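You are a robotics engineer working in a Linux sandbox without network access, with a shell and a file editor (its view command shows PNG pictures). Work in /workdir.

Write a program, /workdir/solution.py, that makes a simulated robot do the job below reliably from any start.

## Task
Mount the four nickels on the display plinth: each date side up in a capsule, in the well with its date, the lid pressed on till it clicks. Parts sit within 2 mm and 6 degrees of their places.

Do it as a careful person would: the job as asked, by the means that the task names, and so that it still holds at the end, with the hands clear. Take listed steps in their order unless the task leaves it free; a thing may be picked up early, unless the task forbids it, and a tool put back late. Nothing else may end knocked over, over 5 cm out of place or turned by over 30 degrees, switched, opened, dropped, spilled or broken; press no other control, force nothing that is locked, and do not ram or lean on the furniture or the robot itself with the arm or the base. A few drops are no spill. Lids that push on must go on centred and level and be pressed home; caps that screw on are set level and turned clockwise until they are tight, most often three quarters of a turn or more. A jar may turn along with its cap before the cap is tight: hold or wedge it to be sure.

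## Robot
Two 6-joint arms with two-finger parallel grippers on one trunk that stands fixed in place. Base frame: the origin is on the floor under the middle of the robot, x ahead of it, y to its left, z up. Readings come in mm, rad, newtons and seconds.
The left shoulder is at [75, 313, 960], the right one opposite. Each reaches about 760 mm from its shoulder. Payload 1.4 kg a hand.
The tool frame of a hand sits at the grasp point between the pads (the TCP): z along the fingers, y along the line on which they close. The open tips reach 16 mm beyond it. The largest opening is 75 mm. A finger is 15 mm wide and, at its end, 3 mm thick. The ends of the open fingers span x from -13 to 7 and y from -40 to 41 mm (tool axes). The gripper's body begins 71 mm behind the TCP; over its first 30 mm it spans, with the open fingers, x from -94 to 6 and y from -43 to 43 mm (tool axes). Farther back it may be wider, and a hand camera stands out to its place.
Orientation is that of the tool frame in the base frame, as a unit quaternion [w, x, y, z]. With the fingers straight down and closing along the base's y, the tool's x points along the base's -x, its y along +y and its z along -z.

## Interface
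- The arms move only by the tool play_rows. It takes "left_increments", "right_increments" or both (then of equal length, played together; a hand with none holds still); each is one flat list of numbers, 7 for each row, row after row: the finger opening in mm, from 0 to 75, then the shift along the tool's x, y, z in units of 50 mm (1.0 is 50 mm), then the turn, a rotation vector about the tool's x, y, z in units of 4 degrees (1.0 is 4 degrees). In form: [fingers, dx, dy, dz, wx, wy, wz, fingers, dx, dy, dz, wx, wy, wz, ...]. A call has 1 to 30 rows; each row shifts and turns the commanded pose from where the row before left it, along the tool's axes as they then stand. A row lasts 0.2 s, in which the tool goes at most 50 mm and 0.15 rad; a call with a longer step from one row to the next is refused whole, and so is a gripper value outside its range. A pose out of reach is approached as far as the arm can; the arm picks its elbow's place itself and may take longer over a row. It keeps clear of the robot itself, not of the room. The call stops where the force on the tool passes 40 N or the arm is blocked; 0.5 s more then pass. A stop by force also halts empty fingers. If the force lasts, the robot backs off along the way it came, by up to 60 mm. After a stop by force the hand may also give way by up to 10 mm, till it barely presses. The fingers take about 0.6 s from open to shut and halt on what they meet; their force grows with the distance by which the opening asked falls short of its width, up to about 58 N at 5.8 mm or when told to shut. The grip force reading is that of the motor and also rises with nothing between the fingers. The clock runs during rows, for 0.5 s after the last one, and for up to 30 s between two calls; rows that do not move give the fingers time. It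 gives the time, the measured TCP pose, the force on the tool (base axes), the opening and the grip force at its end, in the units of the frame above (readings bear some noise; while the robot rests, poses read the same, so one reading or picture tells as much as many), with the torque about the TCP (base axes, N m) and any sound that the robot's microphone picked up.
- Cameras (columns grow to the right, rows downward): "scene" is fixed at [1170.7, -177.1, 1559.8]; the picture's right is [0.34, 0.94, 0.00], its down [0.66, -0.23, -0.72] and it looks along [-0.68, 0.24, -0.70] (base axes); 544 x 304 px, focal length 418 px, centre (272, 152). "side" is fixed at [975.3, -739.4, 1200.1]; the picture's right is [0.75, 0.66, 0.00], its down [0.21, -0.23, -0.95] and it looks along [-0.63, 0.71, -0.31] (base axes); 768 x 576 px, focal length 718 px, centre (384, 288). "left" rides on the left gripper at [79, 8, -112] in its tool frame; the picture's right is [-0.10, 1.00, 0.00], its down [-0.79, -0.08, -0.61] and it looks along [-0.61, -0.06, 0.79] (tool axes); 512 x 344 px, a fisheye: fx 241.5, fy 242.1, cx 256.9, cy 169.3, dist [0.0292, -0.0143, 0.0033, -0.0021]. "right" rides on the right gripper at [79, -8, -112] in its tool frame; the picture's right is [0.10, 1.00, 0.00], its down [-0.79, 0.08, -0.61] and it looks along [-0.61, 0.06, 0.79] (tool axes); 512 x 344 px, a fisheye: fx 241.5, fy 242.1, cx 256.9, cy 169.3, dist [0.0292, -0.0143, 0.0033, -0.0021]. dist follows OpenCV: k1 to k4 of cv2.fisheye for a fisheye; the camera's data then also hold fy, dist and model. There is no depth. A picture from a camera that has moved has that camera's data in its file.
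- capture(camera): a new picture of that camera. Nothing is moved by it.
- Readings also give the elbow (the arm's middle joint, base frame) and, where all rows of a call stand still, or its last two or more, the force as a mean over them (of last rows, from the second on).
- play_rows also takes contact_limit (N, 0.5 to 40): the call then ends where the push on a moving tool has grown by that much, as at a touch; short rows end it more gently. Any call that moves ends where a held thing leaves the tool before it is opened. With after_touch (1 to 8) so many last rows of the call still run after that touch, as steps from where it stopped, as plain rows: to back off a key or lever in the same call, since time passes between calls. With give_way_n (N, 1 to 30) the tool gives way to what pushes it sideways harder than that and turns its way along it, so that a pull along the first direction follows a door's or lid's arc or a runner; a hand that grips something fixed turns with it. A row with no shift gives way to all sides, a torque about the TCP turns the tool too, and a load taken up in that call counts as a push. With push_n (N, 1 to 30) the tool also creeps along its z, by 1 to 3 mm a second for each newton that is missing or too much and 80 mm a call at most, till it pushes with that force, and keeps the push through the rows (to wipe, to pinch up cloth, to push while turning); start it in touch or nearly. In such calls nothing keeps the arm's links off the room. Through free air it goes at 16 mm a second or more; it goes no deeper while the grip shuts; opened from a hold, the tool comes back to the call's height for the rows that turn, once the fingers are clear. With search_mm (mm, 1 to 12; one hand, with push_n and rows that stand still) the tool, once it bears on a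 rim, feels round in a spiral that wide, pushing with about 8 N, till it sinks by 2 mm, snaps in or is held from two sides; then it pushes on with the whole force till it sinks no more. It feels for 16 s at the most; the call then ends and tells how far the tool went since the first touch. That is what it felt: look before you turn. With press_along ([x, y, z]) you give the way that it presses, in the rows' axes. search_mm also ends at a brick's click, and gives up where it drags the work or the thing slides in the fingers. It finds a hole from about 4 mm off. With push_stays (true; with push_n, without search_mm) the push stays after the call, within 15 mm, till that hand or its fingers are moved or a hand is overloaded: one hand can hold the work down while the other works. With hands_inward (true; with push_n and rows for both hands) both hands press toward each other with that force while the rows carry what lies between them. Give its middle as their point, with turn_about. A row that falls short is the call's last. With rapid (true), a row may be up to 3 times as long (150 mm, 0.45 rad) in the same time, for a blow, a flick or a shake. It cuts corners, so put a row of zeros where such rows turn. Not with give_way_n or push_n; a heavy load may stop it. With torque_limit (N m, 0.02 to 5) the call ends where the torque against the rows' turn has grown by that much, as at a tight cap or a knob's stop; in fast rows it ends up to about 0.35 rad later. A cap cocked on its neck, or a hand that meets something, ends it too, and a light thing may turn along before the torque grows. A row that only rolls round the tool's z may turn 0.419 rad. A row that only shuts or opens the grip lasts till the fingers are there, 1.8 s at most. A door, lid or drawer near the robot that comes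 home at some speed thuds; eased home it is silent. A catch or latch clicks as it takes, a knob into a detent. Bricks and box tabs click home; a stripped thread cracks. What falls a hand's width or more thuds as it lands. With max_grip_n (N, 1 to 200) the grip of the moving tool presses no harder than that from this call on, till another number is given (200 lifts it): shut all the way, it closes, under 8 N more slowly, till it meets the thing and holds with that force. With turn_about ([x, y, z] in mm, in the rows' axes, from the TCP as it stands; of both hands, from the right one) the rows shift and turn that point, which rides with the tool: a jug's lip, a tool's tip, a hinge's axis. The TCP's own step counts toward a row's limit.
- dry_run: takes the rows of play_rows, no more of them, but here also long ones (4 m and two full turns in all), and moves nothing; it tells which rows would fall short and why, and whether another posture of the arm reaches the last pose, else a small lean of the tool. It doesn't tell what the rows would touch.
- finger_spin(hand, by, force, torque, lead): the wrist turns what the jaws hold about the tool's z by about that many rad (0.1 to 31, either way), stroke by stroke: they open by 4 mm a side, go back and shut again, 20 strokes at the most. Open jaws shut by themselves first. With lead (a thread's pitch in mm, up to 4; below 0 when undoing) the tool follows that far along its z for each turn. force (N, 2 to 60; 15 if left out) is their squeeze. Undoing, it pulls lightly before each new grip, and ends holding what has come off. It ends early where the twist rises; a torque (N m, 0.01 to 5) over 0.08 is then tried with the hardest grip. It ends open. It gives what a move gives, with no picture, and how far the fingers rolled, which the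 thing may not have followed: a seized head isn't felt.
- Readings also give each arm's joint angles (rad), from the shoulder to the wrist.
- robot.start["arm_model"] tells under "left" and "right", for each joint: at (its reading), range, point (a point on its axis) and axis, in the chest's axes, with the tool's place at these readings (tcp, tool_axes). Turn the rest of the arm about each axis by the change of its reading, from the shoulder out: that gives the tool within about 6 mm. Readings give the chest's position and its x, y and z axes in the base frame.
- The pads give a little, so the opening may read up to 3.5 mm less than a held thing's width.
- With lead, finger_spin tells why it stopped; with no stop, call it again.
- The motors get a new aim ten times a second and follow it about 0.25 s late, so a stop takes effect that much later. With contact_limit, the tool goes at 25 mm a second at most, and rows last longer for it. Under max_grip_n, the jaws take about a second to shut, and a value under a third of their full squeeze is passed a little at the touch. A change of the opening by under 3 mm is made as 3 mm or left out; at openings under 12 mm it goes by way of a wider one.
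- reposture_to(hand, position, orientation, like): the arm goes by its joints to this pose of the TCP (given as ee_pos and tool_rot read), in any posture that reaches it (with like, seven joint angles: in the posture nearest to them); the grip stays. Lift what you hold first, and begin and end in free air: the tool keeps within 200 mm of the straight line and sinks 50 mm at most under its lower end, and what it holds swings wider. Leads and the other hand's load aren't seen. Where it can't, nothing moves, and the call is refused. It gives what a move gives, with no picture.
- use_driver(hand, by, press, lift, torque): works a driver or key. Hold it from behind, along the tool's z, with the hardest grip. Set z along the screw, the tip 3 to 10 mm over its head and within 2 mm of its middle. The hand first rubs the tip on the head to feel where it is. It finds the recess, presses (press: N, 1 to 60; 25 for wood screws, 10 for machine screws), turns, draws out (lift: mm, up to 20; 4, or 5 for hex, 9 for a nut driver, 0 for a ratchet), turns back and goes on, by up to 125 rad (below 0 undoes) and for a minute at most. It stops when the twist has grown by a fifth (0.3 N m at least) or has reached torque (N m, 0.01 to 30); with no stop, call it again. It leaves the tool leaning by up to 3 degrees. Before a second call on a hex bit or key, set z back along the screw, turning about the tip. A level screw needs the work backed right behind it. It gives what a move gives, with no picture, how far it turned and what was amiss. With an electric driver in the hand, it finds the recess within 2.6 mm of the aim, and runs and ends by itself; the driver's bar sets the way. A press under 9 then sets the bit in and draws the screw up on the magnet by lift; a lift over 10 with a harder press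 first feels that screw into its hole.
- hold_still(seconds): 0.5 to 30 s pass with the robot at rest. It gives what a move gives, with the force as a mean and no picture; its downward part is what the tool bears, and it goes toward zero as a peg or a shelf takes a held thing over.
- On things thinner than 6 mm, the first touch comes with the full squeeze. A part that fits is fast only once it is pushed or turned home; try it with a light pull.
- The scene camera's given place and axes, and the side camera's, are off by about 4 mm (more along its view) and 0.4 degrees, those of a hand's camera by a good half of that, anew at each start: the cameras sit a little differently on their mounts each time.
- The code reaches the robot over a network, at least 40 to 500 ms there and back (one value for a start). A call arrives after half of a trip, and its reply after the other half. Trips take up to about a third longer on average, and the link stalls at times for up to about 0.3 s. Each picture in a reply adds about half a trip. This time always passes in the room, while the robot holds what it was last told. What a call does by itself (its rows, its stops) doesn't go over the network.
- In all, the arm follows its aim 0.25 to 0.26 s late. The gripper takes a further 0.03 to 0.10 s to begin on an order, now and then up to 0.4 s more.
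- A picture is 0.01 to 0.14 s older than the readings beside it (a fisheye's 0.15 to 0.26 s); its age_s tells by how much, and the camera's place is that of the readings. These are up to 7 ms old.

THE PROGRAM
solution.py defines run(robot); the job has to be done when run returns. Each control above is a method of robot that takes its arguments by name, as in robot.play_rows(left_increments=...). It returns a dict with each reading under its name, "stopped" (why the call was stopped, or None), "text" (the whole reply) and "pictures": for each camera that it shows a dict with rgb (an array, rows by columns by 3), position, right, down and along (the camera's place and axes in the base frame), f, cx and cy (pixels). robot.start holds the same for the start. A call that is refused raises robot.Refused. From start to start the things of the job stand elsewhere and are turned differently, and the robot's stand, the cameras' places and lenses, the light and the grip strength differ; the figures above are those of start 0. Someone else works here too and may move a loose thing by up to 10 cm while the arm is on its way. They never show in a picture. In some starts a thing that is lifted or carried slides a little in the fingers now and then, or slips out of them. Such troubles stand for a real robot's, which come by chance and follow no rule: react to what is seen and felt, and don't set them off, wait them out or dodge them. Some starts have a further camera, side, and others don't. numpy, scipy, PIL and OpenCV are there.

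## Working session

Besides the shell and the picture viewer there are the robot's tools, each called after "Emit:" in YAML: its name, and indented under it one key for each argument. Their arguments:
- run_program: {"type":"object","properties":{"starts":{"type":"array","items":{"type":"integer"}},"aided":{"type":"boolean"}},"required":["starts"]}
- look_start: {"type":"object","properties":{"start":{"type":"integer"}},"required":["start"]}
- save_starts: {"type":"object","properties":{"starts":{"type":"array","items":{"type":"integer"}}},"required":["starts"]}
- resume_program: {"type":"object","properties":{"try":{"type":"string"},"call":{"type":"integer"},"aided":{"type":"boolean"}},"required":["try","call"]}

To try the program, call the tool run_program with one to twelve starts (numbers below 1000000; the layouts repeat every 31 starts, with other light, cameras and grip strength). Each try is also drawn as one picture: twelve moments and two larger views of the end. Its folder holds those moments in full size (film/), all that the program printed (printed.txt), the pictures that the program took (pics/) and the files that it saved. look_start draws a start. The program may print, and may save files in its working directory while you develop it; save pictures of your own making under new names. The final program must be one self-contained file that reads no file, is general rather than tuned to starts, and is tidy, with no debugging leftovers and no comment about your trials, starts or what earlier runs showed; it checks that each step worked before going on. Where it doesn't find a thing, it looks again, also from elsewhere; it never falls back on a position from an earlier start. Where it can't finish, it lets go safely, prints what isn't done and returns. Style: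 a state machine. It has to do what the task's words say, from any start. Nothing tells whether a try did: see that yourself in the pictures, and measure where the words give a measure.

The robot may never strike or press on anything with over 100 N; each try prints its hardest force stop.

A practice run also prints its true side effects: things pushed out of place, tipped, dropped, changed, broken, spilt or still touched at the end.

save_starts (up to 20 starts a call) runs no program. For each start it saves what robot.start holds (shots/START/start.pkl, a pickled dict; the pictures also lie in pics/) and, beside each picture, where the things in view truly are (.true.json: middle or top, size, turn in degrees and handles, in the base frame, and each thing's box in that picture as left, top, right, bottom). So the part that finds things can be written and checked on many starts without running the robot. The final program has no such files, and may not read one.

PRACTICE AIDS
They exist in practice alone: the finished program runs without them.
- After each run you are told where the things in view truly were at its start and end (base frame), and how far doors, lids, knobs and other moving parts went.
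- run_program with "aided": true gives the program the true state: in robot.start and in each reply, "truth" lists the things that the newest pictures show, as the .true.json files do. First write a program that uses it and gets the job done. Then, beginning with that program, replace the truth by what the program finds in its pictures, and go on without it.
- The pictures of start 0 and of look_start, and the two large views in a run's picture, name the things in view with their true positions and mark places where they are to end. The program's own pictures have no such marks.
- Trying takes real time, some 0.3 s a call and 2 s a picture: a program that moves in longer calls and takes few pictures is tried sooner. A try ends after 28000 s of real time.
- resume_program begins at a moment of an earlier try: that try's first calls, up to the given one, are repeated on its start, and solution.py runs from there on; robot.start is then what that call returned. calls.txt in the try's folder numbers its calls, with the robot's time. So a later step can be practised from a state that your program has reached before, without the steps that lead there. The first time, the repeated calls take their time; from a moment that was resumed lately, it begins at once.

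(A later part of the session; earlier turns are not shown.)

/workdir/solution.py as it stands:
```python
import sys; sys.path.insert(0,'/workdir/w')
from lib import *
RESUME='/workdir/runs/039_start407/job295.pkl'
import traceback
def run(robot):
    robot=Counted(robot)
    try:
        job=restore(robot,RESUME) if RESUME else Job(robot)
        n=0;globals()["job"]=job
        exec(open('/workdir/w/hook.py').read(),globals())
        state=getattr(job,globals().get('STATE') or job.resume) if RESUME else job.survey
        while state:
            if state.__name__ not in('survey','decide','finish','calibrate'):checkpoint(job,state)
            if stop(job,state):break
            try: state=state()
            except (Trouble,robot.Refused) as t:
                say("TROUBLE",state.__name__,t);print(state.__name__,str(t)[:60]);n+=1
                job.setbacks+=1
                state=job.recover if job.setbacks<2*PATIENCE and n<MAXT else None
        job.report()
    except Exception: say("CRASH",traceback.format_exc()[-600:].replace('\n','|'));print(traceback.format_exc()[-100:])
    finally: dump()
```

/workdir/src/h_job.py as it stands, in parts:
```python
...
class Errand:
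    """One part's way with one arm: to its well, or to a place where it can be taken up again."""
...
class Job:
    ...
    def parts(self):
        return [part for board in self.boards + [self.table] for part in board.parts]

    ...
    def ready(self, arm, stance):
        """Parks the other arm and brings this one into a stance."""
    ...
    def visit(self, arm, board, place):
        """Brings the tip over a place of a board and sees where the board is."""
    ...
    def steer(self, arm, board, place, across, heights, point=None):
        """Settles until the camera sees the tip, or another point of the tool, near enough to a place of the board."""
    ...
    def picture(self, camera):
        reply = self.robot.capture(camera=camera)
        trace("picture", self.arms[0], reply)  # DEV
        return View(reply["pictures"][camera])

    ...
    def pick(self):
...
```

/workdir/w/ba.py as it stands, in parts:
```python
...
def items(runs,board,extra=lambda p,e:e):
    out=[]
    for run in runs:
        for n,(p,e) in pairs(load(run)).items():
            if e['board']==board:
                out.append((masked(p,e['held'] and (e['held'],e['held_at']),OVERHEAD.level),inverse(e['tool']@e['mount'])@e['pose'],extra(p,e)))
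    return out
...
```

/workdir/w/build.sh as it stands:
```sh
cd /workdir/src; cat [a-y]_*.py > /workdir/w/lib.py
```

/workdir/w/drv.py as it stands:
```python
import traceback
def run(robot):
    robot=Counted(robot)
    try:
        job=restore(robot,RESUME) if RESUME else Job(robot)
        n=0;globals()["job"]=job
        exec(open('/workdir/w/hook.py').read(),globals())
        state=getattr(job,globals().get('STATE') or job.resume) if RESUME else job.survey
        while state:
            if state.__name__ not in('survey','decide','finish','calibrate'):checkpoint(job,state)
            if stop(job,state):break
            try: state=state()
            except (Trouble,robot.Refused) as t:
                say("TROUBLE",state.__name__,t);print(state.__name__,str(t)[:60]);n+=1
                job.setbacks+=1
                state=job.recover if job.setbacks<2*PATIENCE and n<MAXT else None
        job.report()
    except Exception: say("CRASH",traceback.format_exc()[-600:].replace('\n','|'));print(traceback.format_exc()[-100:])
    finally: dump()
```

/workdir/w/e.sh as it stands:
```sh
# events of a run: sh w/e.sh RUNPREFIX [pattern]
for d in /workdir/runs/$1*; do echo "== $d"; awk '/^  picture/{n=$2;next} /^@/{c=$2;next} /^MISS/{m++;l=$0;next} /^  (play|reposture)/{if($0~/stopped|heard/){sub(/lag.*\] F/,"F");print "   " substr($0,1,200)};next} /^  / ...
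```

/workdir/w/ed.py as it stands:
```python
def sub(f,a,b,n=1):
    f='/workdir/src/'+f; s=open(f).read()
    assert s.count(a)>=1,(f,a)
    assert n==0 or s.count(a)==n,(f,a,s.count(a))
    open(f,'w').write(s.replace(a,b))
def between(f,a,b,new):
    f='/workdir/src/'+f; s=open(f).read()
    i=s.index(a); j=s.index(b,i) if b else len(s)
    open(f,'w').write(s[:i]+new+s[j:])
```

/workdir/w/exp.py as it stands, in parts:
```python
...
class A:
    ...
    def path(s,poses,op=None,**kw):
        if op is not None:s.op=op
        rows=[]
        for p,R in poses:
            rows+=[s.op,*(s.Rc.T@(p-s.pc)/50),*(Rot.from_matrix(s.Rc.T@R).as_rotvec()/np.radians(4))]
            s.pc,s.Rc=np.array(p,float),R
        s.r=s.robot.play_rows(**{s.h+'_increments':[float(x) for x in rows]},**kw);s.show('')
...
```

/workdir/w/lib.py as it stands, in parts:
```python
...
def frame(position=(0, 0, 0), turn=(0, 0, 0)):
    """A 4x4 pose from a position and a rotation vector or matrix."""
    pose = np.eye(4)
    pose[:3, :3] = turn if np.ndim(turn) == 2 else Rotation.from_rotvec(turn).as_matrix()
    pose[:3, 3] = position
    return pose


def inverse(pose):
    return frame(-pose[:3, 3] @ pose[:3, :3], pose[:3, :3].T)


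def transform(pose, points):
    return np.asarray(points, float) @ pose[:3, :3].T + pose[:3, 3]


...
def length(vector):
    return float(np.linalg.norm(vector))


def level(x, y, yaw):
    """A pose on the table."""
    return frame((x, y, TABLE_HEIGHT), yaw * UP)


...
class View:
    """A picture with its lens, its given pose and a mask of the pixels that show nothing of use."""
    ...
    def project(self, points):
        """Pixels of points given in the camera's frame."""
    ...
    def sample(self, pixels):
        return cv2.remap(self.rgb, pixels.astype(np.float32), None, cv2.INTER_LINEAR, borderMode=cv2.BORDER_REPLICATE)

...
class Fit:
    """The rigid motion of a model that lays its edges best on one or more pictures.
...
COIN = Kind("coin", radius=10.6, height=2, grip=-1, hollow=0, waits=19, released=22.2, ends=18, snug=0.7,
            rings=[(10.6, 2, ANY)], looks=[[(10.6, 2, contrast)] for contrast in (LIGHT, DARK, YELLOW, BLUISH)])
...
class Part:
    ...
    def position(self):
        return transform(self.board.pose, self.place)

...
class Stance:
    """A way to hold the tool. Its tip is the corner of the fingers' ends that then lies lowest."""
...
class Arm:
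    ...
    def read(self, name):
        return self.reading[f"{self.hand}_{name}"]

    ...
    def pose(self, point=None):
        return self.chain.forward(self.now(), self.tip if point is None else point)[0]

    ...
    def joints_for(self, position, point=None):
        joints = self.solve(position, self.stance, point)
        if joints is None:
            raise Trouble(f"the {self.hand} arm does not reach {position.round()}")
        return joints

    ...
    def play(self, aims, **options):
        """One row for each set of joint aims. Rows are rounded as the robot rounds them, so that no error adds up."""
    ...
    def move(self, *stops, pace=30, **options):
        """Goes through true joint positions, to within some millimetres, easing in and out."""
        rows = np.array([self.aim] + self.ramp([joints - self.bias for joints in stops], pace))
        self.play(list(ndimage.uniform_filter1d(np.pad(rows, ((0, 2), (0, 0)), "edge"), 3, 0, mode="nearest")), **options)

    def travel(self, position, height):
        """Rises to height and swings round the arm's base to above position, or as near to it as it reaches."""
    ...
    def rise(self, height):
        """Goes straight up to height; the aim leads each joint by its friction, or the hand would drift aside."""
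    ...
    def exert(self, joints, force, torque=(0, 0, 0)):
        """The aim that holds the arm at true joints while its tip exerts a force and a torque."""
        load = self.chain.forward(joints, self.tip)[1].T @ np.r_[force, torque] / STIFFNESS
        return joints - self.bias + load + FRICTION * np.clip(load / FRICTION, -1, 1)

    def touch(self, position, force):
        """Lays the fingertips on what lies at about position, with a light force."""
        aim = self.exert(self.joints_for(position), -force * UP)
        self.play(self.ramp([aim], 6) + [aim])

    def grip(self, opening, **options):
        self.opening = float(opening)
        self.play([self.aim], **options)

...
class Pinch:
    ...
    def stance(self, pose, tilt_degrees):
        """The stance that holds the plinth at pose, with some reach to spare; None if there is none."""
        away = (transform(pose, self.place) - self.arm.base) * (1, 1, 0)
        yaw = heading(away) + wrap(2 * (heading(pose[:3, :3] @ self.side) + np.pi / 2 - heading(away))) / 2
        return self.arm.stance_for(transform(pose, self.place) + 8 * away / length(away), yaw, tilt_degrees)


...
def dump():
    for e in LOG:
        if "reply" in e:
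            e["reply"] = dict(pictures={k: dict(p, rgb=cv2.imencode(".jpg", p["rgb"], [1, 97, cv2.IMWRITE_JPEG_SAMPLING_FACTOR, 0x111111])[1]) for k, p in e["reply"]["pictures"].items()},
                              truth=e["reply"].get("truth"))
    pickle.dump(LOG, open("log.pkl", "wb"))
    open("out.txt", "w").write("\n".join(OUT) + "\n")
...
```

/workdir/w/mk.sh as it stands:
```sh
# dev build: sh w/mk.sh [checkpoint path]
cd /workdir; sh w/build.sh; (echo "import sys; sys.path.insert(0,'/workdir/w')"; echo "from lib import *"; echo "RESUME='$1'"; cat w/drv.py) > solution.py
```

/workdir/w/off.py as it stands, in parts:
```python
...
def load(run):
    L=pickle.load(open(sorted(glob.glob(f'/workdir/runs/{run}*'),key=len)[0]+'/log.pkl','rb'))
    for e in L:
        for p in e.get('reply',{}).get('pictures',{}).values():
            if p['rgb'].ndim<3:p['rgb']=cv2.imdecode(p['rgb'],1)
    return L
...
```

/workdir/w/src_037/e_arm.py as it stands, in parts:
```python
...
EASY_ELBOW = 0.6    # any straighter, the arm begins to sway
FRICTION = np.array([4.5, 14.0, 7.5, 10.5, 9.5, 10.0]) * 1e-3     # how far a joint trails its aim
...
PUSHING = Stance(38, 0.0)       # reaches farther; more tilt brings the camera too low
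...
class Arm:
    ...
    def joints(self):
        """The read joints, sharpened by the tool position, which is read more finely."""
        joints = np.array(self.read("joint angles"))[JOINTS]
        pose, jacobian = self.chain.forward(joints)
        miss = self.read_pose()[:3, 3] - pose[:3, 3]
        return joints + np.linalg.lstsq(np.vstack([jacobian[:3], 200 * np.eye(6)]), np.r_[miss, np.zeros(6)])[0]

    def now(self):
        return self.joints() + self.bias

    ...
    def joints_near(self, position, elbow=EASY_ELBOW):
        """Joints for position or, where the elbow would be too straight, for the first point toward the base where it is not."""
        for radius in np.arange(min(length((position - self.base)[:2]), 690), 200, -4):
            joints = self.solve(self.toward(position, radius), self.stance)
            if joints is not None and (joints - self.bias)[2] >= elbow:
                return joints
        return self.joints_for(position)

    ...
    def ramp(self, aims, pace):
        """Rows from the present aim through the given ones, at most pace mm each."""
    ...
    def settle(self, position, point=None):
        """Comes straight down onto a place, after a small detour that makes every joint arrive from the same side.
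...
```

View /workdir/runs/039_start404/film/02_70s.png

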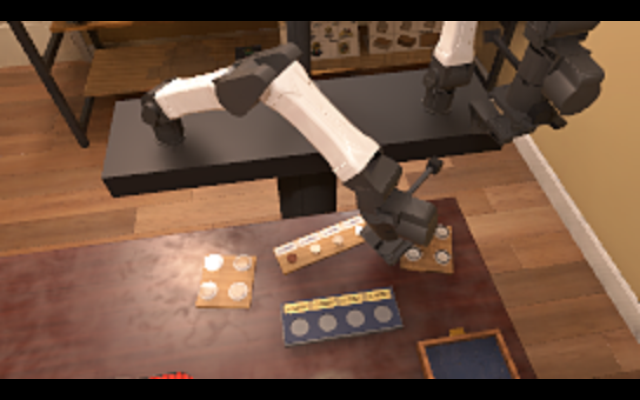

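```bash
cd /workdir; cat > w/hook.py <<'E'
MAXT=1
def tr(arm,tag):
    arm.picture();t=TRUTH[0];t=t['things'] if isinstance(t,dict) else t
    key={"capsule": "coin capsule", "coin": "nickel", "lid": "capsule lid"}[job.errand.part.kind.name]
    c=[x for x in t if key in x['name']]
    x=min(c,key=lambda x:length(x['centre']-arm.pose()[:3,3])) if c else None
    say("X",tag,arm.pose()[:3,3],np.degrees(np.arcsin(length(arm.pose()[:2,2]))),arm.read('opening'),arm.read('finger_force'),x and (x['centre'],x.get('tilt')))
def test():
    e=job.errand;arm=e.arm;R=e.part.kind.radius
    spot=np.array([500,-330,760.])
    job.ready(arm,PUSHING)
    held,arm.held=arm.held,None
    job.visit(arm,job.boards[3],np.zeros(3));tr(arm,'lean')
    arm.travel(spot,CARRY_HEIGHT);tr(arm,'above')
    arm.grip(0,max_grip_n=3);arm.play([arm.aim]*4);tr(arm,'weak')
    arm.touch(spot+R*UP,2);tr(arm,'touch')
    back=-(spot-arm.base)*(1,1,0);back/=length(back)
    for k in range(4):
        aim=arm.exert(arm.joints_for(arm.pose()[:3,3]+5*back),1.5*back-2*UP)
        arm.play([*np.linspace(arm.aim, aim, 5), aim]);tr(arm,'drag')
    arm.grip(e.part.kind.gape);arm.rise(CARRY_HEIGHT);tr(arm,'end')
job.test=test;STATE='test'
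def checkpoint(*a):pass
def stop(job,state): return False
E
sh w/mk.sh /workdir/runs/039_start404/job60.pkl
```

```text
(no output)
```

Emit:
resume_program:
  try: "runs/039_start404"
  call: 60
  aided: true

```text
start 404: the program ran to its end; ended at 174 s after 26 calls; force stops 0; side effects: none; picture: runs/042_start404/film.png
truly, at the start (base frame, mm): display plinth middle [489.0, -5.0, 769.0], turned -90.0 degrees; coin capsule middle [351.0, 230.0, 780.0], turned -107.0 degrees; old nickel middle [334.0, 20.0, 780.0], turned -104.0 degrees; coin capsule middle [334.0, 176.0, 780.0], turned -107.0 degrees; dark war nickel middle [362.0, -76.0, 780.0], turned -79.0 degrees; coin capsule middle [408.0, 212.0, 780.0], turned -107.0 degrees; shiny nickel middle [321.0, 68.0, 780.0], turned -54.0 degrees; coin capsule middle [391.0, 158.0, 780.0], turned -107.0 degrees; modern nickel middle [348.0, -28.0, 780.0], turned -29.0 degrees; capsule lid middle [359.0, -171.0, 781.0], turned -101.0 degrees; capsule lid middle [348.0, -226.0, 781.0], turned -101.0 degrees; capsule lid middle [418.0, -182.0, 781.0], turned -101.0 degrees; capsule lid middle [407.0, -237.0, 781.0], turned -101.0 degrees; capsule board middle [371.0, 194.0, 768.0], turned -107.0 degrees; find board middle [330.0, -7.0, 769.0], turned -74.0 degrees; lid board middle [383.0, -204.0, 771.0], turned -101.0 degrees
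truly, at the end (base frame, mm): display plinth middle [489.0, -5.0, 769.0], turned -90.0 degrees; coin capsule middle [351.0, 230.0, 780.0], turned -107.0 degrees; old nickel middle [334.0, 20.0, 780.0], turned -104.0 degrees; coin capsule middle [501.0, -30.0, 778.0], turned -137.0 degrees; dark war nickel middle [362.0, -76.0, 780.0], turned -79.0 degrees; coin capsule middle [408.0, 212.0, 780.0], turned -107.0 degrees; shiny nickel middle [491.0, -327.0, 761.0], turned 11.0 degrees; coin capsule middle [391.0, 158.0, 780.0], turned -107.0 degrees; modern nickel middle [348.0, -28.0, 780.0], turned -29.0 degrees; capsule lid middle [359.0, -171.0, 781.0], turned -101.0 degrees; capsule lid middle [348.0, -226.0, 781.0], turned -101.0 degrees; capsule lid middle [418.0, -182.0, 781.0], turned -101.0 degrees; capsule lid middle [407.0, -237.0, 781.0], turned -101.0 degrees; lid board middle [383.0, -204.0, 771.0], turned -101.0 degrees; nickel middle [694.0, -387.0, 763.0], turned -15.0 degrees; nickel middle [696.0, -410.0, 763.0], turned -20.0 degrees
truly, parts that move: coin case lid turns from 0 (shut) to 105 (open) degrees: -0 at the start, -0 to -0 on the way, -0 at the end
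Not done: well 1 has no capsule.
Not done: well 2 has no capsule.
Not done: well 3 has no coin.
Not done: well 4 has no capsule.
```

```bash
cd /workdir; grep -a '^X\|TROUBLE\|CRASH' runs/042*/out.txt | cut -c1-200
```

```text
X lean [ 392.71 -194.97  811.92] 37.45 20.0 16.6 ([399.0, -197.0, 822.0], 63)
X above [ 499.6  -326.82  812.17] 38.35 20.0 16.1 ([505.0, -325.0, 826.0], 64)
X weak [ 499.7  -326.84  812.27] 38.37 20.2 7.5 ([505.0, -325.0, 826.0], 64)
X touch [ 483.76 -327.43  758.92] 34.45 20.2 7.1 ([492.0, -326.0, 773.0], 60)
X drag [ 478.29 -326.14  754.55] 37.48 20.5 5.8 ([487.0, -326.0, 769.0], 53)
X drag [ 477.9  -325.24  754.44] 38.35 20.5 6.1 ([487.0, -326.0, 769.0], 54)
X drag [ 477.86 -325.15  754.56] 38.63 20.5 5.7 ([487.0, -326.0, 769.0], 55)
X drag [ 477.87 -325.16  754.53] 38.67 20.5 6.0 ([487.0, -326.0, 769.0], 55)
X end [ 475.77 -329.16  808.01] 37.76 32.3 0.0 ([491.0, -327.0, 761.0], 0)
```

```bash
cd /workdir/w; python - <<'E'
from ed import *
between('e_arm.py','    def rise(self','    def settle(self','''    def glide(self, goal, steps):
        """Goes straight to true joints; the aim leads each joint by its friction, or the hand would drift aside."""
        start = self.now()
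        lead = FRICTION * np.clip((goal - start) / FRICTION, -1, 1)
        start, end = start - self.bias + lead, goal - self.bias + lead
        self.play(self.ramp(np.linspace(start, end, steps), 14) + [end, end - lead])

    def rise(self, height):
        climb = abs(height - self.pose()[2, 3])
        elbow = min(EASY_ELBOW, self.joints()[2] + 0.004 * (climb - 30))
        self.glide(self.joints_near(np.r_[self.pose()[:2, 3], height], elbow), int(climb / 9) + 3)

''')
E
cd ..; cat > w/hook.py <<'E'
MAXT=1
def tr(arm,tag):
    arm.picture();t=TRUTH[0];t=t['things'] if isinstance(t,dict) else t
    key={"capsule": "coin capsule", "coin": "nickel", "lid": "capsule lid"}[job.errand.part.kind.name]
    c=[x for x in t if key in x['name']]
    x=min(c,key=lambda x:length(x['centre']-arm.pose()[:3,3])) if c else None
    say("X",tag,arm.pose(arm.held_at)[:3,3]-job.errand.part.position(),np.degrees(np.arcsin(length(arm.pose()[:2,2]))),arm.read('opening'),arm.read('finger_force'),x and (x['centre'],x.get('tilt')))
def test():
    e=job.errand;arm=e.arm;part=e.part;kind=part.kind;R=kind.radius;board=part.board
    axis=arm.held_at+arm.stance.level@(kind.height/2*UP);arm.held_at=axis
    top=np.r_[part.place[:2],part.place[2]+kind.hollow]
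    job.ready(arm,PUSHING)
    job.visit(arm,board,top);tr(arm,'lean')
    out=(transform(board.pose,top)-arm.base)*(1,1,0);out=out/length(out)@board.pose[:3,:3]
    h=0.45*R
    job.steer(arm,board,top+(R+11)*out+(h+12)*UP,3,(-3,3),axis)
    job.steer(arm,board,top+(R+11)*out+h*UP,1.5,(-1.5,1.5),axis);tr(arm,'start')
    arm.grip(0,max_grip_n=5)
    for u in (12,6,0,-4):
        arm.glide(arm.joints_for(transform(board.pose,top+u*out+h*UP),axis),5);tr(arm,'sweep')
    arm.glide(arm.joints_for(transform(board.pose,top+kind.height/2*UP),axis),4);tr(arm,'down')
    arm.held=None
    arm.grip(kind.gape);arm.rise(CARRY_HEIGHT);tr(arm,'end')
job.test=test;STATE='test'
def checkpoint(*a):pass
def stop(job,state): return False
E
sh w/mk.sh /workdir/runs/039_start404/job60.pkl
```

```text
(no output)
```

Emit:
resume_program:
  try: "runs/039_start404"
  call: 60
  aided: true

```text
start 404: the program ran to its end; ended at 172 s after 27 calls; force stops 0; side effects: none; picture: runs/043_start404/film.png
truly, at the start (base frame, mm): display plinth middle [489.0, -5.0, 769.0], turned -90.0 degrees; coin capsule middle [351.0, 230.0, 780.0], turned -107.0 degrees; old nickel middle [334.0, 20.0, 780.0], turned -104.0 degrees; coin capsule middle [334.0, 176.0, 780.0], turned -107.0 degrees; dark war nickel middle [362.0, -76.0, 780.0], turned -79.0 degrees; coin capsule middle [408.0, 212.0, 780.0], turned -107.0 degrees; shiny nickel middle [321.0, 68.0, 780.0], turned -54.0 degrees; coin capsule middle [391.0, 158.0, 780.0], turned -107.0 degrees; modern nickel middle [348.0, -28.0, 780.0], turned -29.0 degrees; capsule lid middle [359.0, -171.0, 781.0], turned -101.0 degrees; capsule lid middle [348.0, -226.0, 781.0], turned -101.0 degrees; capsule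 lid middle [418.0, -182.0, 781.0], turned -101.0 degrees; capsule lid middle [407.0, -237.0, 781.0], turned -101.0 degrees; capsule board middle [371.0, 194.0, 768.0], turned -107.0 degrees; find board middle [330.0, -7.0, 769.0], turned -74.0 degrees; lid board middle [383.0, -204.0, 771.0], turned -101.0 degrees
truly, at the end (base frame, mm): display plinth middle [489.0, -5.0, 769.0], turned -90.0 degrees; coin capsule middle [351.0, 230.0, 780.0], turned -107.0 degrees; old nickel middle [328.0, 13.0, 780.0], turned -101.0 degrees; coin capsule middle [501.0, -30.0, 778.0], turned -137.0 degrees; dark war nickel middle [361.0, -81.0, 780.0], turned -75.0 degrees; coin capsule middle [408.0, 212.0, 780.0], turned -107.0 degrees; shiny nickel middle [330.0, 75.0, 766.0], turned 69.0 degrees; coin capsule middle [391.0, 158.0, 780.0], turned -107.0 degrees; modern nickel middle [344.0, -34.0, 780.0], turned -25.0 degrees; capsule lid middle [359.0, -171.0, 781.0], turned -101.0 degrees; capsule lid middle [348.0, -226.0, 781.0], turned -101.0 degrees; capsule lid middle [418.0, -182.0, 781.0], turned -101.0 degrees; capsule lid middle [407.0, -237.0, 781.0], turned -101.0 degrees; find board middle [324.0, -15.0, 769.0], turned -70.0 degrees; capsule board middle [371.0, 194.0, 768.0], turned -107.0 degrees; lid board middle [383.0, -204.0, 771.0], turned -101.0 degrees
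Not done: well 1 has no capsule.
Not done: well 2 has no capsule.
Not done: well 3 has no coin.
Not done: well 4 has no capsule.
```

```bash
cd /workdir; grep -a '^X\|TROUBLE\|CRASH\|MISS' runs/043*/out.txt | cut -c1-200
```

```text
X lean [ 7.15  8.24 44.24] 36.24 20.0 16.7 ([328.0, 76.0, 823.0], 63)
MISS [-0.11 -0.15 -0.53]
MISS [-1.15 -0.53 -0.56]
MISS [-0.39 -0.03 -0.76]
MISS [-0.9   0.16 -1.13]
X start [12.16 18.68  3.64] 37.98 20.0 16.5 ([333.0, 86.0, 782.0], 65)
X sweep [ 6.5  10.18  3.75] 37.73 20.2 7.9 ([327.0, 78.0, 782.0], 65)
X sweep [4.55 7.97 6.84] 38.62 20.2 7.5 ([326.0, 75.0, 786.0], 65)
X sweep [0.84 2.3  5.93] 38.55 20.2 7.8 ([322.0, 70.0, 785.0], 66)
X sweep [-1.23 -0.16  6.79] 38.69 20.2 7.2 ([320.0, 67.0, 785.0], 66)
X down [-1.06 -0.21 -0.13] 37.78 20.2 8.0 ([320.0, 67.0, 778.0], 65)
X end [-1.89 -1.47 38.68] 37.75 32.3 0.0 ([330.0, 75.0, 766.0], 32)
```

```bash
cd /workdir; grep -a '^@ [45][0-9] pick' runs/039_start404/out.txt; python - <<'E'
s=open('/workdir/w/hook.py').read()
s=s.replace("def test():\n","""og=Arm.grip
def weak(self,o,**k):
    if k: k=dict(max_grip_n=1.5)
    og(self,o,**k)
    if k: self.play([self.aim]*8)
Arm.grip=weak
def test():
    job.pick()
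""").replace("    arm.grip(0,max_grip_n=5)\n","")
open('/workdir/w/hook.py','w').write(s)
E
C=$(grep -a '^@ [45][0-9] pick' runs/039_start404/out.txt | cut -d' ' -f2); sh w/mk.sh /workdir/runs/039_start404/job$C.pkl
```

```text
@ 51 pick
```

Emit:
resume_program:
  try: "runs/039_start404"
  call: 51
  aided: true

```text
start 404: the program ran to its end; ended at 173 s after 37 calls; force stops 0; side effects: none; picture: runs/044_start404/film.png
truly, at the start (base frame, mm): display plinth middle [489.0, -5.0, 769.0], turned -90.0 degrees; coin capsule middle [351.0, 230.0, 780.0], turned -107.0 degrees; old nickel middle [334.0, 20.0, 780.0], turned -104.0 degrees; coin capsule middle [334.0, 176.0, 780.0], turned -107.0 degrees; dark war nickel middle [362.0, -76.0, 780.0], turned -79.0 degrees; coin capsule middle [408.0, 212.0, 780.0], turned -107.0 degrees; shiny nickel middle [321.0, 68.0, 780.0], turned -54.0 degrees; coin capsule middle [391.0, 158.0, 780.0], turned -107.0 degrees; modern nickel middle [348.0, -28.0, 780.0], turned -29.0 degrees; capsule lid middle [359.0, -171.0, 781.0], turned -101.0 degrees; capsule lid middle [348.0, -226.0, 781.0], turned -101.0 degrees; capsule lid middle [418.0, -182.0, 781.0], turned -101.0 degrees; capsule lid middle [407.0, -237.0, 781.0], turned -101.0 degrees; capsule board middle [371.0, 194.0, 768.0], turned -107.0 degrees; find board middle [330.0, -7.0, 769.0], turned -74.0 degrees; lid board middle [383.0, -204.0, 771.0], turned -101.0 degrees
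truly, at the end (base frame, mm): display plinth middle [489.0, -5.0, 769.0], turned -90.0 degrees; coin capsule middle [351.0, 230.0, 780.0], turned -107.0 degrees; old nickel middle [328.0, 13.0, 780.0], turned -101.0 degrees; coin capsule middle [501.0, -30.0, 778.0], turned -137.0 degrees; dark war nickel middle [361.0, -81.0, 780.0], turned -75.0 degrees; coin capsule middle [408.0, 212.0, 780.0], turned -107.0 degrees; shiny nickel middle [327.0, 76.0, 767.0], turned 76.0 degrees; coin capsule middle [391.0, 158.0, 780.0], turned -107.0 degrees; modern nickel middle [344.0, -34.0, 780.0], turned -25.0 degrees; capsule lid middle [359.0, -171.0, 781.0], turned -101.0 degrees; capsule lid middle [348.0, -226.0, 781.0], turned -101.0 degrees; capsule lid middle [418.0, -182.0, 781.0], turned -101.0 degrees; capsule lid middle [407.0, -237.0, 781.0], turned -101.0 degrees; find board middle [324.0, -14.0, 769.0], turned -70.0 degrees; capsule board middle [371.0, 194.0, 768.0], turned -107.0 degrees; lid board middle [383.0, -204.0, 771.0], turned -101.0 degrees
truly, parts that move: coin case lid turns from 0 (shut) to 105 (open) degrees: -0 at the start, -0 to -0 on the way, -0 at the end; scale power button slides from 0 (shut) to 2 (open) mm: -0 at the start, -0 to -0 on the way, -0 at the end
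Not done: well 1 has no capsule.
Not done: well 2 has no capsule.
Not done: well 3 has no coin.
Not done: well 4 has no capsule.
```

```bash
cd /workdir; grep -a '^X\|TROUBLE\|CRASH\|HELD' runs/044*/out.txt | cut -c1-200
```

```text
HELD [0.96 0.   1.48] 20.5 truth shiny nickel z 20.0 tilt 0 
X lean [ 6.44  8.85 44.24] 36.48 20.5 6.5 ([327.0, 77.0, 823.0], 63)
X start [11.34 17.54  4.33] 37.72 20.5 6.1 ([332.0, 86.0, 783.0], 64)
X sweep [ 5.45 10.02  3.54] 37.8 20.5 6.4 ([327.0, 78.0, 782.0], 64)
X sweep [4.88 7.98 6.06] 38.53 20.5 6.4 ([326.0, 76.0, 785.0], 65)
X sweep [1.51 3.71 7.21] 38.98 20.5 6.5 ([322.0, 73.0, 786.0], 66)
X sweep [-1.42 -0.74  5.9 ] 38.48 20.5 6.0 ([319.0, 68.0, 785.0], 65)
X down [-1.28  0.18  0.75] 38.02 20.5 6.5 ([320.0, 69.0, 779.0], 65)
X end [-2.11 -0.37 40.37] 37.9 32.3 0.1 ([327.0, 76.0, 767.0], 39)
```

```bash
cd /workdir; cat > w/hook.py <<'E'
MAXT=1
TIPPING=Stance(58,0.0)
def tr(arm,tag,part):
    arm.picture();t=TRUTH[0];t=t['things'] if isinstance(t,dict) else t
    key={"capsule": "coin capsule", "coin": "nickel", "lid": "capsule lid"}[part.kind.name]
    c=[x for x in t if key in x['name']]
    x=min(c,key=lambda x:length(x['centre']-arm.pose()[:3,3])) if c else None
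    say("X",tag,arm.pose()[:3,3],np.degrees(np.arcsin(length(arm.pose()[:2,2]))),arm.read('opening'),arm.read('finger_force'),x and (x['centre'],x.get('tilt')))
def one(arm,part,spot):
    job.errand=Errand(arm,part,job.wells[0],job.plinth,np.zeros(3));job.pick()
    kind=part.kind;board=part.board
    top=np.r_[part.place[:2],part.place[2]+kind.hollow];rp=7.5 if kind is COIN else 10.5
    front=arm.pose()[:3,0]*(1,1,0);front=front/length(front)@board.pose[:3,:3]
    edge=top+(rp+0.4*kind.radius)*front
    job.steer(arm,board,edge+9*UP,4,(-4,4),arm.held_at)
    job.steer(arm,board,edge+3*UP,1.2,(-2,2),arm.held_at);tr(arm,'over',part)
    arm.grip(0,max_grip_n=3)
    goal=arm.pose()[:3,3]-6*UP
    for f in (1,3,5):
        arm.touch(goal,f);tr(arm,'cock%d'%f,part)
    arm.rise(CARRY_HEIGHT);tr(arm,'up',part)
    job.ready(arm,PUSHING)
    job.visit(arm,job.table,spot-760*UP)
    arm.use(TIPPING);arm.move(arm.joints_for(spot+50*UP));arm.rise(760+30);tr(arm,'tipped',part)
    arm.held=None
    arm.grip(kind.gape);arm.rise(CARRY_HEIGHT)
    job.ready(arm,OVERHEAD);job.visit(arm,job.table,spot-760*UP);tr(arm,'end',part)
    for z in (30,20): arm.rise(760+z);tr(arm,'low',part)
    arm.rise(CARRY_HEIGHT)
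def test():
    L,R=job.arms
    one(R,job.errand.part,np.array([490,-330,760.]))
    one(R,job.boards[3].parts[0],np.array([540,-240,760.]))
    one(L,job.boards[2].parts[0],np.array([490,170,760.]))
job.test=test;STATE='test'
def checkpoint(*a):pass
def stop(job,state): return False
E
sh w/mk.sh /workdir/runs/039_start404/job51.pkl
```

```text
(no output)
```

Emit:
resume_program:
  try: "runs/039_start404"
  call: 51
  aided: true

```text
start 404: the program ran to its end; ended at 427 s after 167 calls; force stops 0; side effects: none; picture: runs/045_start404/film.png
truly, at the start (base frame, mm): display plinth middle [489.0, -5.0, 769.0], turned -90.0 degrees; coin capsule middle [351.0, 230.0, 780.0], turned -107.0 degrees; old nickel middle [334.0, 20.0, 780.0], turned -104.0 degrees; coin capsule middle [334.0, 176.0, 780.0], turned -107.0 degrees; dark war nickel middle [362.0, -76.0, 780.0], turned -79.0 degrees; coin capsule middle [408.0, 212.0, 780.0], turned -107.0 degrees; shiny nickel middle [321.0, 68.0, 780.0], turned -54.0 degrees; coin capsule middle [391.0, 158.0, 780.0], turned -107.0 degrees; modern nickel middle [348.0, -28.0, 780.0], turned -29.0 degrees; capsule lid middle [359.0, -171.0, 781.0], turned -101.0 degrees; capsule lid middle [348.0, -226.0, 781.0], turned -101.0 degrees; capsule lid middle [418.0, -182.0, 781.0], turned -101.0 degrees; capsule lid middle [407.0, -237.0, 781.0], turned -101.0 degrees; capsule board middle [371.0, 194.0, 768.0], turned -107.0 degrees; find board middle [330.0, -7.0, 769.0], turned -74.0 degrees; lid board middle [383.0, -204.0, 771.0], turned -101.0 degrees
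truly, at the end (base frame, mm): display plinth middle [489.0, -5.0, 769.0], turned -90.0 degrees; coin capsule middle [351.0, 230.0, 780.0], turned -107.0 degrees; old nickel middle [334.0, 20.0, 780.0], turned -104.0 degrees; coin capsule middle [501.0, -30.0, 778.0], turned -137.0 degrees; dark war nickel middle [362.0, -76.0, 780.0], turned -79.0 degrees; coin capsule middle [408.0, 212.0, 780.0], turned -107.0 degrees; shiny nickel middle [473.0, -328.0, 761.0], turned 164.0 degrees; coin capsule middle [475.0, 173.0, 763.0], turned 176.0 degrees; modern nickel middle [348.0, -28.0, 780.0], turned -29.0 degrees; capsule lid middle [359.0, -171.0, 781.0], turned -101.0 degrees; capsule lid middle [348.0, -226.0, 781.0], turned -101.0 degrees; capsule lid middle [418.0, -182.0, 781.0], turned -101.0 degrees; capsule lid middle [513.0, -242.0, 762.0], turned 171.0 degrees; coin case lid middle [619.0, 185.0, 785.0], turned to -0.0 degrees (shut 0.0, open 105.0); capsule board middle [371.0, 194.0, 768.0], turned -107.0 degrees; coin case middle [620.0, 185.0, 770.0], turned -90.0 degrees
truly, parts that move: scale power button slides from 0 (shut) to 2 (open) mm: -0 at the start, -0 to -0 on the way, -0 at the end; scale tare button slides from 0 (shut) to 2 (open) mm: -0 at the start, -0 to -0 on the way, -0 at the end; coin case lid turns from 0 (shut) to 105 (open) degrees: -0 at the start, -0 to -0 on the way, -0 at the end
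Not done: well 1 has no capsule.
Not done: well 2 has no capsule.
Not done: well 3 has no coin.
Not done: well 4 has no capsule.
```

```bash
cd /workdir; sh w/e.sh 045 ' X \|TROUBLE\|CRASH\|HELD' | cut -c1-130
```

```text
== /workdir/runs/045_start404
@/3 HELD [0.85 0. 2. ] 20.0 truth shiny nickel z 20.0 tilt 0 (6 [-0.66 -0.61 -0.91])
@/6 X over [310.48 79.44 779.2 ] 26.16 20.0 15.5 ([317.0, 79.0, 782.0], 0) (4 [0.42 0. -0.8 ])
@/7 X cock1 [310.64 78.41 776.7 ] 25.79 20.5 5.6 ([317.0, 78.0, 780.0], 2)
@/8 X cock3 [310.07 78.25 773.07] 25.66 20.5 6.4 ([317.0, 79.0, 777.0], 32)
@/9 X cock5 [310.3 76.84 770.46] 25.43 20.5 4.8 ([317.0, 78.0, 776.0], 43)
@/10 X up [309.94 76.84 809.43] 25.79 20.5 4.6 ([315.0, 77.0, 813.0], 43)
@/14 X tipped [489.46 -329.65 788.98] 57.74 20.5 4.6 ([494.0, -329.0, 801.0], 126)
@/18 X end [488.95 -326.53 811.78] 26.36 32.6 0.1 ([473.0, -328.0, 761.0], 180)
@/19 X low [486.63 -324.91 787.75] 25.95 32.6 0.0 ([473.0, -328.0, 761.0], 180)
@/20 X low [487.02 -325.43 779.02] 26.14 32.6 0.1 ([473.0, -328.0, 761.0], 180)
@/23 HELD [-0.08 0. 1.19] 34.3 truth capsule lid z 21.0 tilt 0 (6 [-0.34 -0.77 -0.42])
@/26 X over [412.29 -219.94 782.98] 26.02 34.3 16.0 ([415.0, -222.0, 786.0], 0) (5 [0.02 0.8 -0.83])
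@/27 X cock1 [413.17 -221.28 778.83] 25.68 34.5 6.1 ([416.0, -223.0, 783.0], 7)
@/28 X cock3 [410.5 -222.4 773.85] 25.1 34.5 6.2 ([414.0, -223.0, 778.0], 29)
@/29 X cock5 [409.64 -222.61 772.39] 24.97 34.5 6.4 ([414.0, -223.0, 778.0], 29)
@/30 X up [410.45 -222.46 810.23] 25.95 34.5 5.9 ([413.0, -223.0, 814.0], 28)
@/34 X tipped [538.49 -239. 789.79] 57.67 34.5 5.8 ([545.0, -237.0, 802.0], 111)
@/38 X end [539.88 -239.78 812.22] 25.79 45.5 0.0 ([513.0, -242.0, 762.0], 180)
@/39 X low [540.08 -238.74 789.55] 26.05 45.5 0.0 ([513.0, -242.0, 762.0], 180)
@/40 X low [540.7 -239.15 780.84] 26.12 45.5 0.1 ([513.0, -242.0, 762.0], 180)
@/44 HELD [0.09 0. -1.86] 29.9 truth coin capsule z 20.0 tilt 0 (4 [-0.18 -0.36 -0.01])
@/48 X over [400.55 166.05 781.7 ] 26.03 29.9 17.0 ([406.0, 167.0, 783.0], 1) (7 [0.73 -0.21 -0.17])
@/49 X cock1 [399.48 164.49 777.59] 25.49 30.1 7.1 ([405.0, 166.0, 780.0], 1)
@/50 X cock3 [399.17 164.37 773.79] 25.29 30.1 6.0 ([406.0, 166.0, 777.0], 25)
@/51 X cock5 [398.78 164.2 773.11] 25.1 30.1 6.0 ([406.0, 166.0, 777.0], 25)
@/52 X up [398.04 165.29 809.26] 25.99 30.1 6.8 ([403.0, 167.0, 811.0], 25)
@/56 X tipped [489.16 171.89 790.4 ] 57.96 30.1 5.4 ([503.0, 171.0, 801.0], 108)
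@/60 X end [487.21 167.15 812.81] 26.92 42.2 0.0 ([475.0, 173.0, 763.0], 180)
@/61 X low [486.18 166.61 789.28] 26.11 42.2 0.0 ([475.0, 173.0, 763.0], 180)
@/62 X low [486.24 165.75 779.95] 26.11 42.2 0.0 ([475.0, 173.0, 763.0], 180)
```

```bash
cd /workdir/w; python - <<'E'
import cv2,numpy as np
from off import load
T=[]
def add(run,idx):
    L=[e for e in load(run) if e['kind']=='picture']
    for i in idx:
        p=list(L[i]['reply']['pictures'].values())[0];im=cv2.resize(p['rgb'][70:200,165:345,::-1],None,fx=2,fy=2,interpolation=cv2.INTER_CUBIC);cv2.putText(im,f"{run[:3]} {i}",(3,14),0,.5,(0,255,0));T.append(im)
add('045',[19,39,40,61])
import glob,pickle
for d in sorted(glob.glob('/workdir/runs/0[23]*')):
    try:L=load(d.split('/')[-1])
    except: continue
    n=-1;got=[]
    for e in L:
        if e['kind']=='picture':n+=1
        if e['kind']=='sight' and e['part']=='lid' and e['place'][2]<6 and np.allclose(e['pose'][:2,3],0):got.append(n)
    if len(got)>1 and len(T)<8:print(d,got);add(d.split('/')[-1],got[1:3])
add('045',[21,22,23])
T=T[:12]
while len(T)%4:T.append(T[0]*0)
cv2.imwrite('m.png',np.vstack([np.hstack(T[i:i+4]) for i in range(0,len(T),4)]))
E
```

```text
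/workdir/runs/030_start32 [75, 76, 77, 83, 84, 85]
/workdir/runs/030_start47 [100, 101, 102, 104, 105, 106, 108]
```

View /workdir/w/m.png

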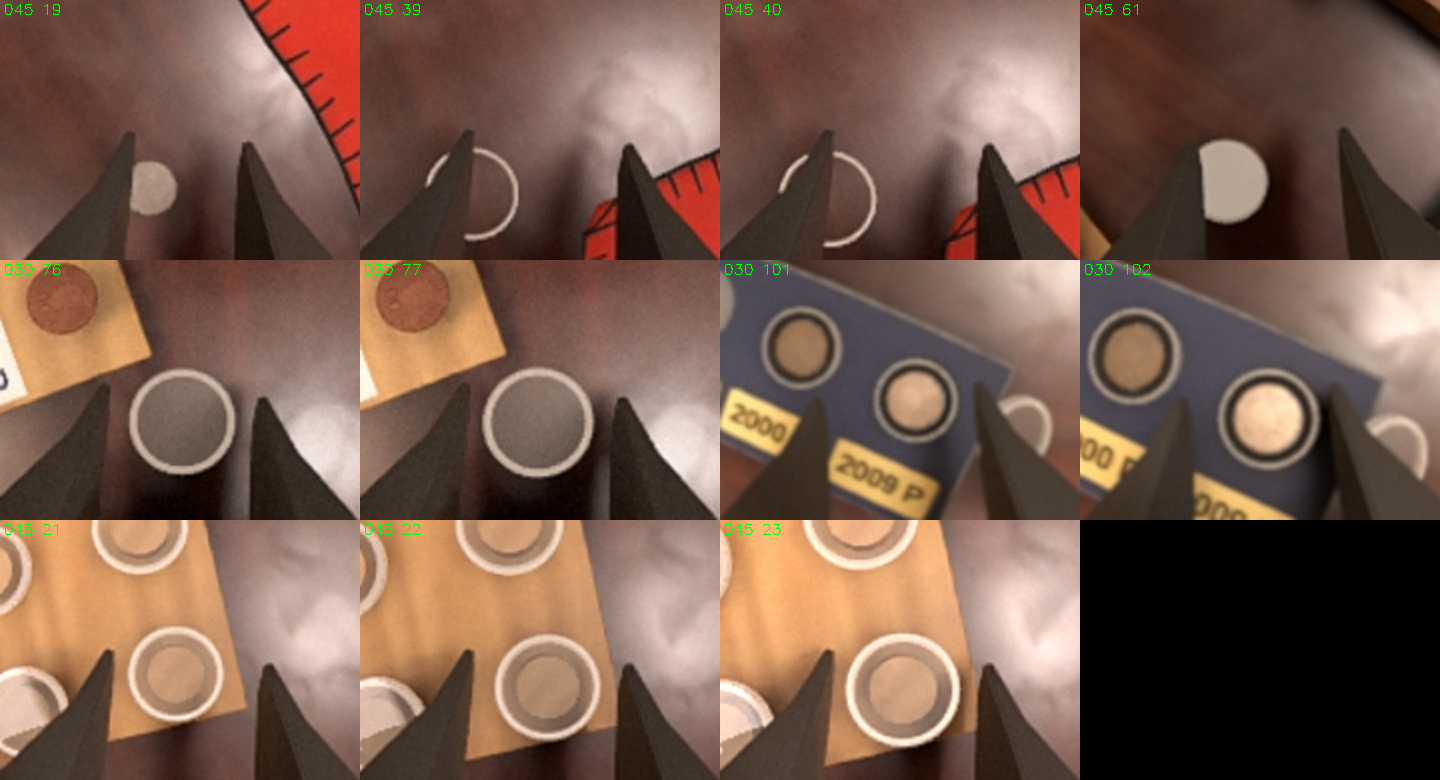

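```bash
cd /workdir/w; cat > face.py <<'E'
import cv2,numpy as np,glob,pickle,sys,os
from lib import *
from off import load
def collect(run):
    L=load(run);out=[];last=None;seen=set()
    for e in L:
        if e['kind']=='picture': last=e
        if e['kind']=='sight' and e['part']=='coin' and last is not None and id(last) not in seen:
            t=last['reply'].get('truth');t=t['things'] if isinstance(t,dict) else t
            pos=transform(e['pose'],e['place']);c=[x for x in t or [] if ' nickel' in x['name']]
            if not c: continue
            x=min(c,key=lambda x:length(x['centre']-pos))
            v=View(list(last['reply']['pictures'].values())[0]);cam=e['tool']@e['mount']
            tc=inverse(cam)@e['pose']@frame(e['place']);stray=np.allclose(e['pose'][:2,3],0)
            f=Fit([(v,COIN.edges,tc)],[3,3,8,.1,.1,1e-5] if stray else [3,3,1e-3,1e-5,1e-5,1e-5],(5,3,2,2))
            if f.count<25:continue
            seen.add(id(last));tc=tc@frame(f.state[:3])
            g=np.stack(np.meshgrid(np.arange(-12,12.1,.25),np.arange(-12,12.1,.25),2),-1)[:,:,0]
            im=v.sample(v.project(transform(tc,g)))
            out.append(dict(run=run,name=x['name'][:3],tilt=x.get('tilt') or 0,d=length(tc[:3,3]),where='table' if stray else 'ped' if e['place'][2]>18.5 else 'cap',im=im,hand=e['hand'],yaw=x['yaw']))
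    return out
if __name__=='__main__':
    A=pickle.load(open('faces.pkl','rb')) if os.path.exists('faces.pkl') else {}
    for pat in sys.argv[1:]:
        for d in sorted(glob.glob(f'/workdir/runs/{pat}*')):
            r=d.split('/')[-1]
            if r not in A:A[r]=collect(r)
    pickle.dump(A,open('faces.pkl','wb'));print({k[-7:]:len(v) for k,v in A.items()})
E
time python face.py 030 035 039 036 038; cat > face2.py <<'E'
import cv2,numpy as np,pickle,sys
A=pickle.load(open('faces.pkl','rb'))
g=np.hypot(*np.meshgrid(np.arange(-12,12.1,.25),np.arange(-12,12.1,.25)))
def patt(im,sig,R,r0):
    s=np.log(im.mean(2)+10).astype(np.float32);m=(g<R).astype(np.float32)
    for _ in range(2): s=(s-cv2.GaussianBlur(s*m,(0,0),sig*4)/(cv2.GaussianBlur(m,(0,0),sig*4)+1e-6)).astype(np.float32)
    r=np.arange(r0,R-.4,.5)[:,None];a=np.arange(90)*2*np.pi/90
    p=cv2.remap(s,(48+4*r*np.cos(a)).astype(np.float32),(48+4*r*np.sin(a)).astype(np.float32),1)
    p=(p-p.mean(1,keepdims=True))*np.sqrt(r)
    return np.fft.rfft(p/np.linalg.norm(p))
def like(a,b): return np.fft.irfft((a*b.conj()).sum(0)).max()
if __name__=='__main__':
  for sig,R,r0 in ((1.0,8.6,1),(1.5,8.6,1),(1.0,8.6,4),(1.5,8.6,4),(.7,8.6,4),(1.0,8,4.5)):
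    res={}
    for run,v in A.items():
        refs=[(x,patt(x['im'],sig,R,r0)) for x in v if x['where']=='ped' and x['d']<170]
        for x in v:
            if x['where']!='ped' and refs and x['d']<180:
                p=patt(x['im'],sig,R,r0);s=sorted([like(p,q) for y,q in refs if y['name']==x['name']] or [0])
                res.setdefault((x['where'],x['tilt']>90),[]).append(s[-1])
    print(sig,R,r0,{k:(len(v),*np.percentile(v,[0,5,20,50,100]).round(2).tolist()) for k,v in res.items()})
E
python face2.py
```

```text
{'start32': 21, 'start47': 7, 'start55': 9, 'start60': 11, 'tart222': 16, 'tart225': 11, 'tart235': 16, 'tart247': 16, 'tart324': 15, 'tart325': 17, 'tart330': 16, 'tart338': 20, 'tart403': 16, 'tart404': 16, 'tart406': 17, 'tart407': 17, 'tart409': 12, 'tart410': 16, 'tart412': 18, 'tart413': 16, 'tart415': 15, 'tart416': 16}
1.0 8.6 1 {('cap', True): (2, 0.23, 0.23, 0.24, 0.25, 0.26), ('table', True): (2, 0.21, 0.21, 0.21, 0.22, 0.23), ('cap', False): (82, 0.15, 0.22, 0.31, 0.44, 0.74), ('table', False): (8, 0.45, 0.46, 0.49, 0.58, 0.7)}
1.5 8.6 1 {('cap', True): (2, 0.24, 0.24, 0.25, 0.25, 0.26), ('table', True): (2, 0.29, 0.29, 0.29, 0.29, 0.29), ('cap', False): (82, 0.17, 0.24, 0.38, 0.5, 0.81), ('table', False): (8, 0.5, 0.51, 0.55, 0.63, 0.81)}
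1.0 8.6 4 {('cap', True): (2, 0.25, 0.25, 0.25, 0.26, 0.26), ('table', True): (2, 0.24, 0.24, 0.24, 0.24, 0.24), ('cap', False): (82, 0.16, 0.21, 0.31, 0.43, 0.73), ('table', False): (8, 0.41, 0.42, 0.45, 0.56, 0.68)}
1.5 8.6 4 {('cap', True): (2, 0.27, 0.27, 0.27, 0.27, 0.28), ('table', True): (2, 0.32, 0.32, 0.32, 0.32, 0.33), ('cap', False): (82, 0.21, 0.25, 0.36, 0.49, 0.81), ('table', False): (8, 0.48, 0.49, 0.53, 0.62, 0.8)}
0.7 8.6 4 {('cap', True): (2, 0.23, 0.23, 0.23, 0.24, 0.25), ('table', True): (2, 0.23, 0.23, 0.23, 0.23, 0.24), ('cap', False): (82, 0.13, 0.18, 0.22, 0.37, 0.64), ('table', False): (8, 0.31, 0.33, 0.37, 0.48, 0.59)}
1.0 8 4.5 {('cap', True): (2, 0.26, 0.26, 0.26, 0.26, 0.26), ('table', True): (2, 0.23, 0.24, 0.24, 0.26, 0.29), ('cap', False): (82, 0.18, 0.25, 0.33, 0.46, 0.77), ('table', False): (8, 0.45, 0.45, 0.48, 0.6, 0.76)}
real	0m9.868s
user	0m9.381s
sys	0m0.627s
```

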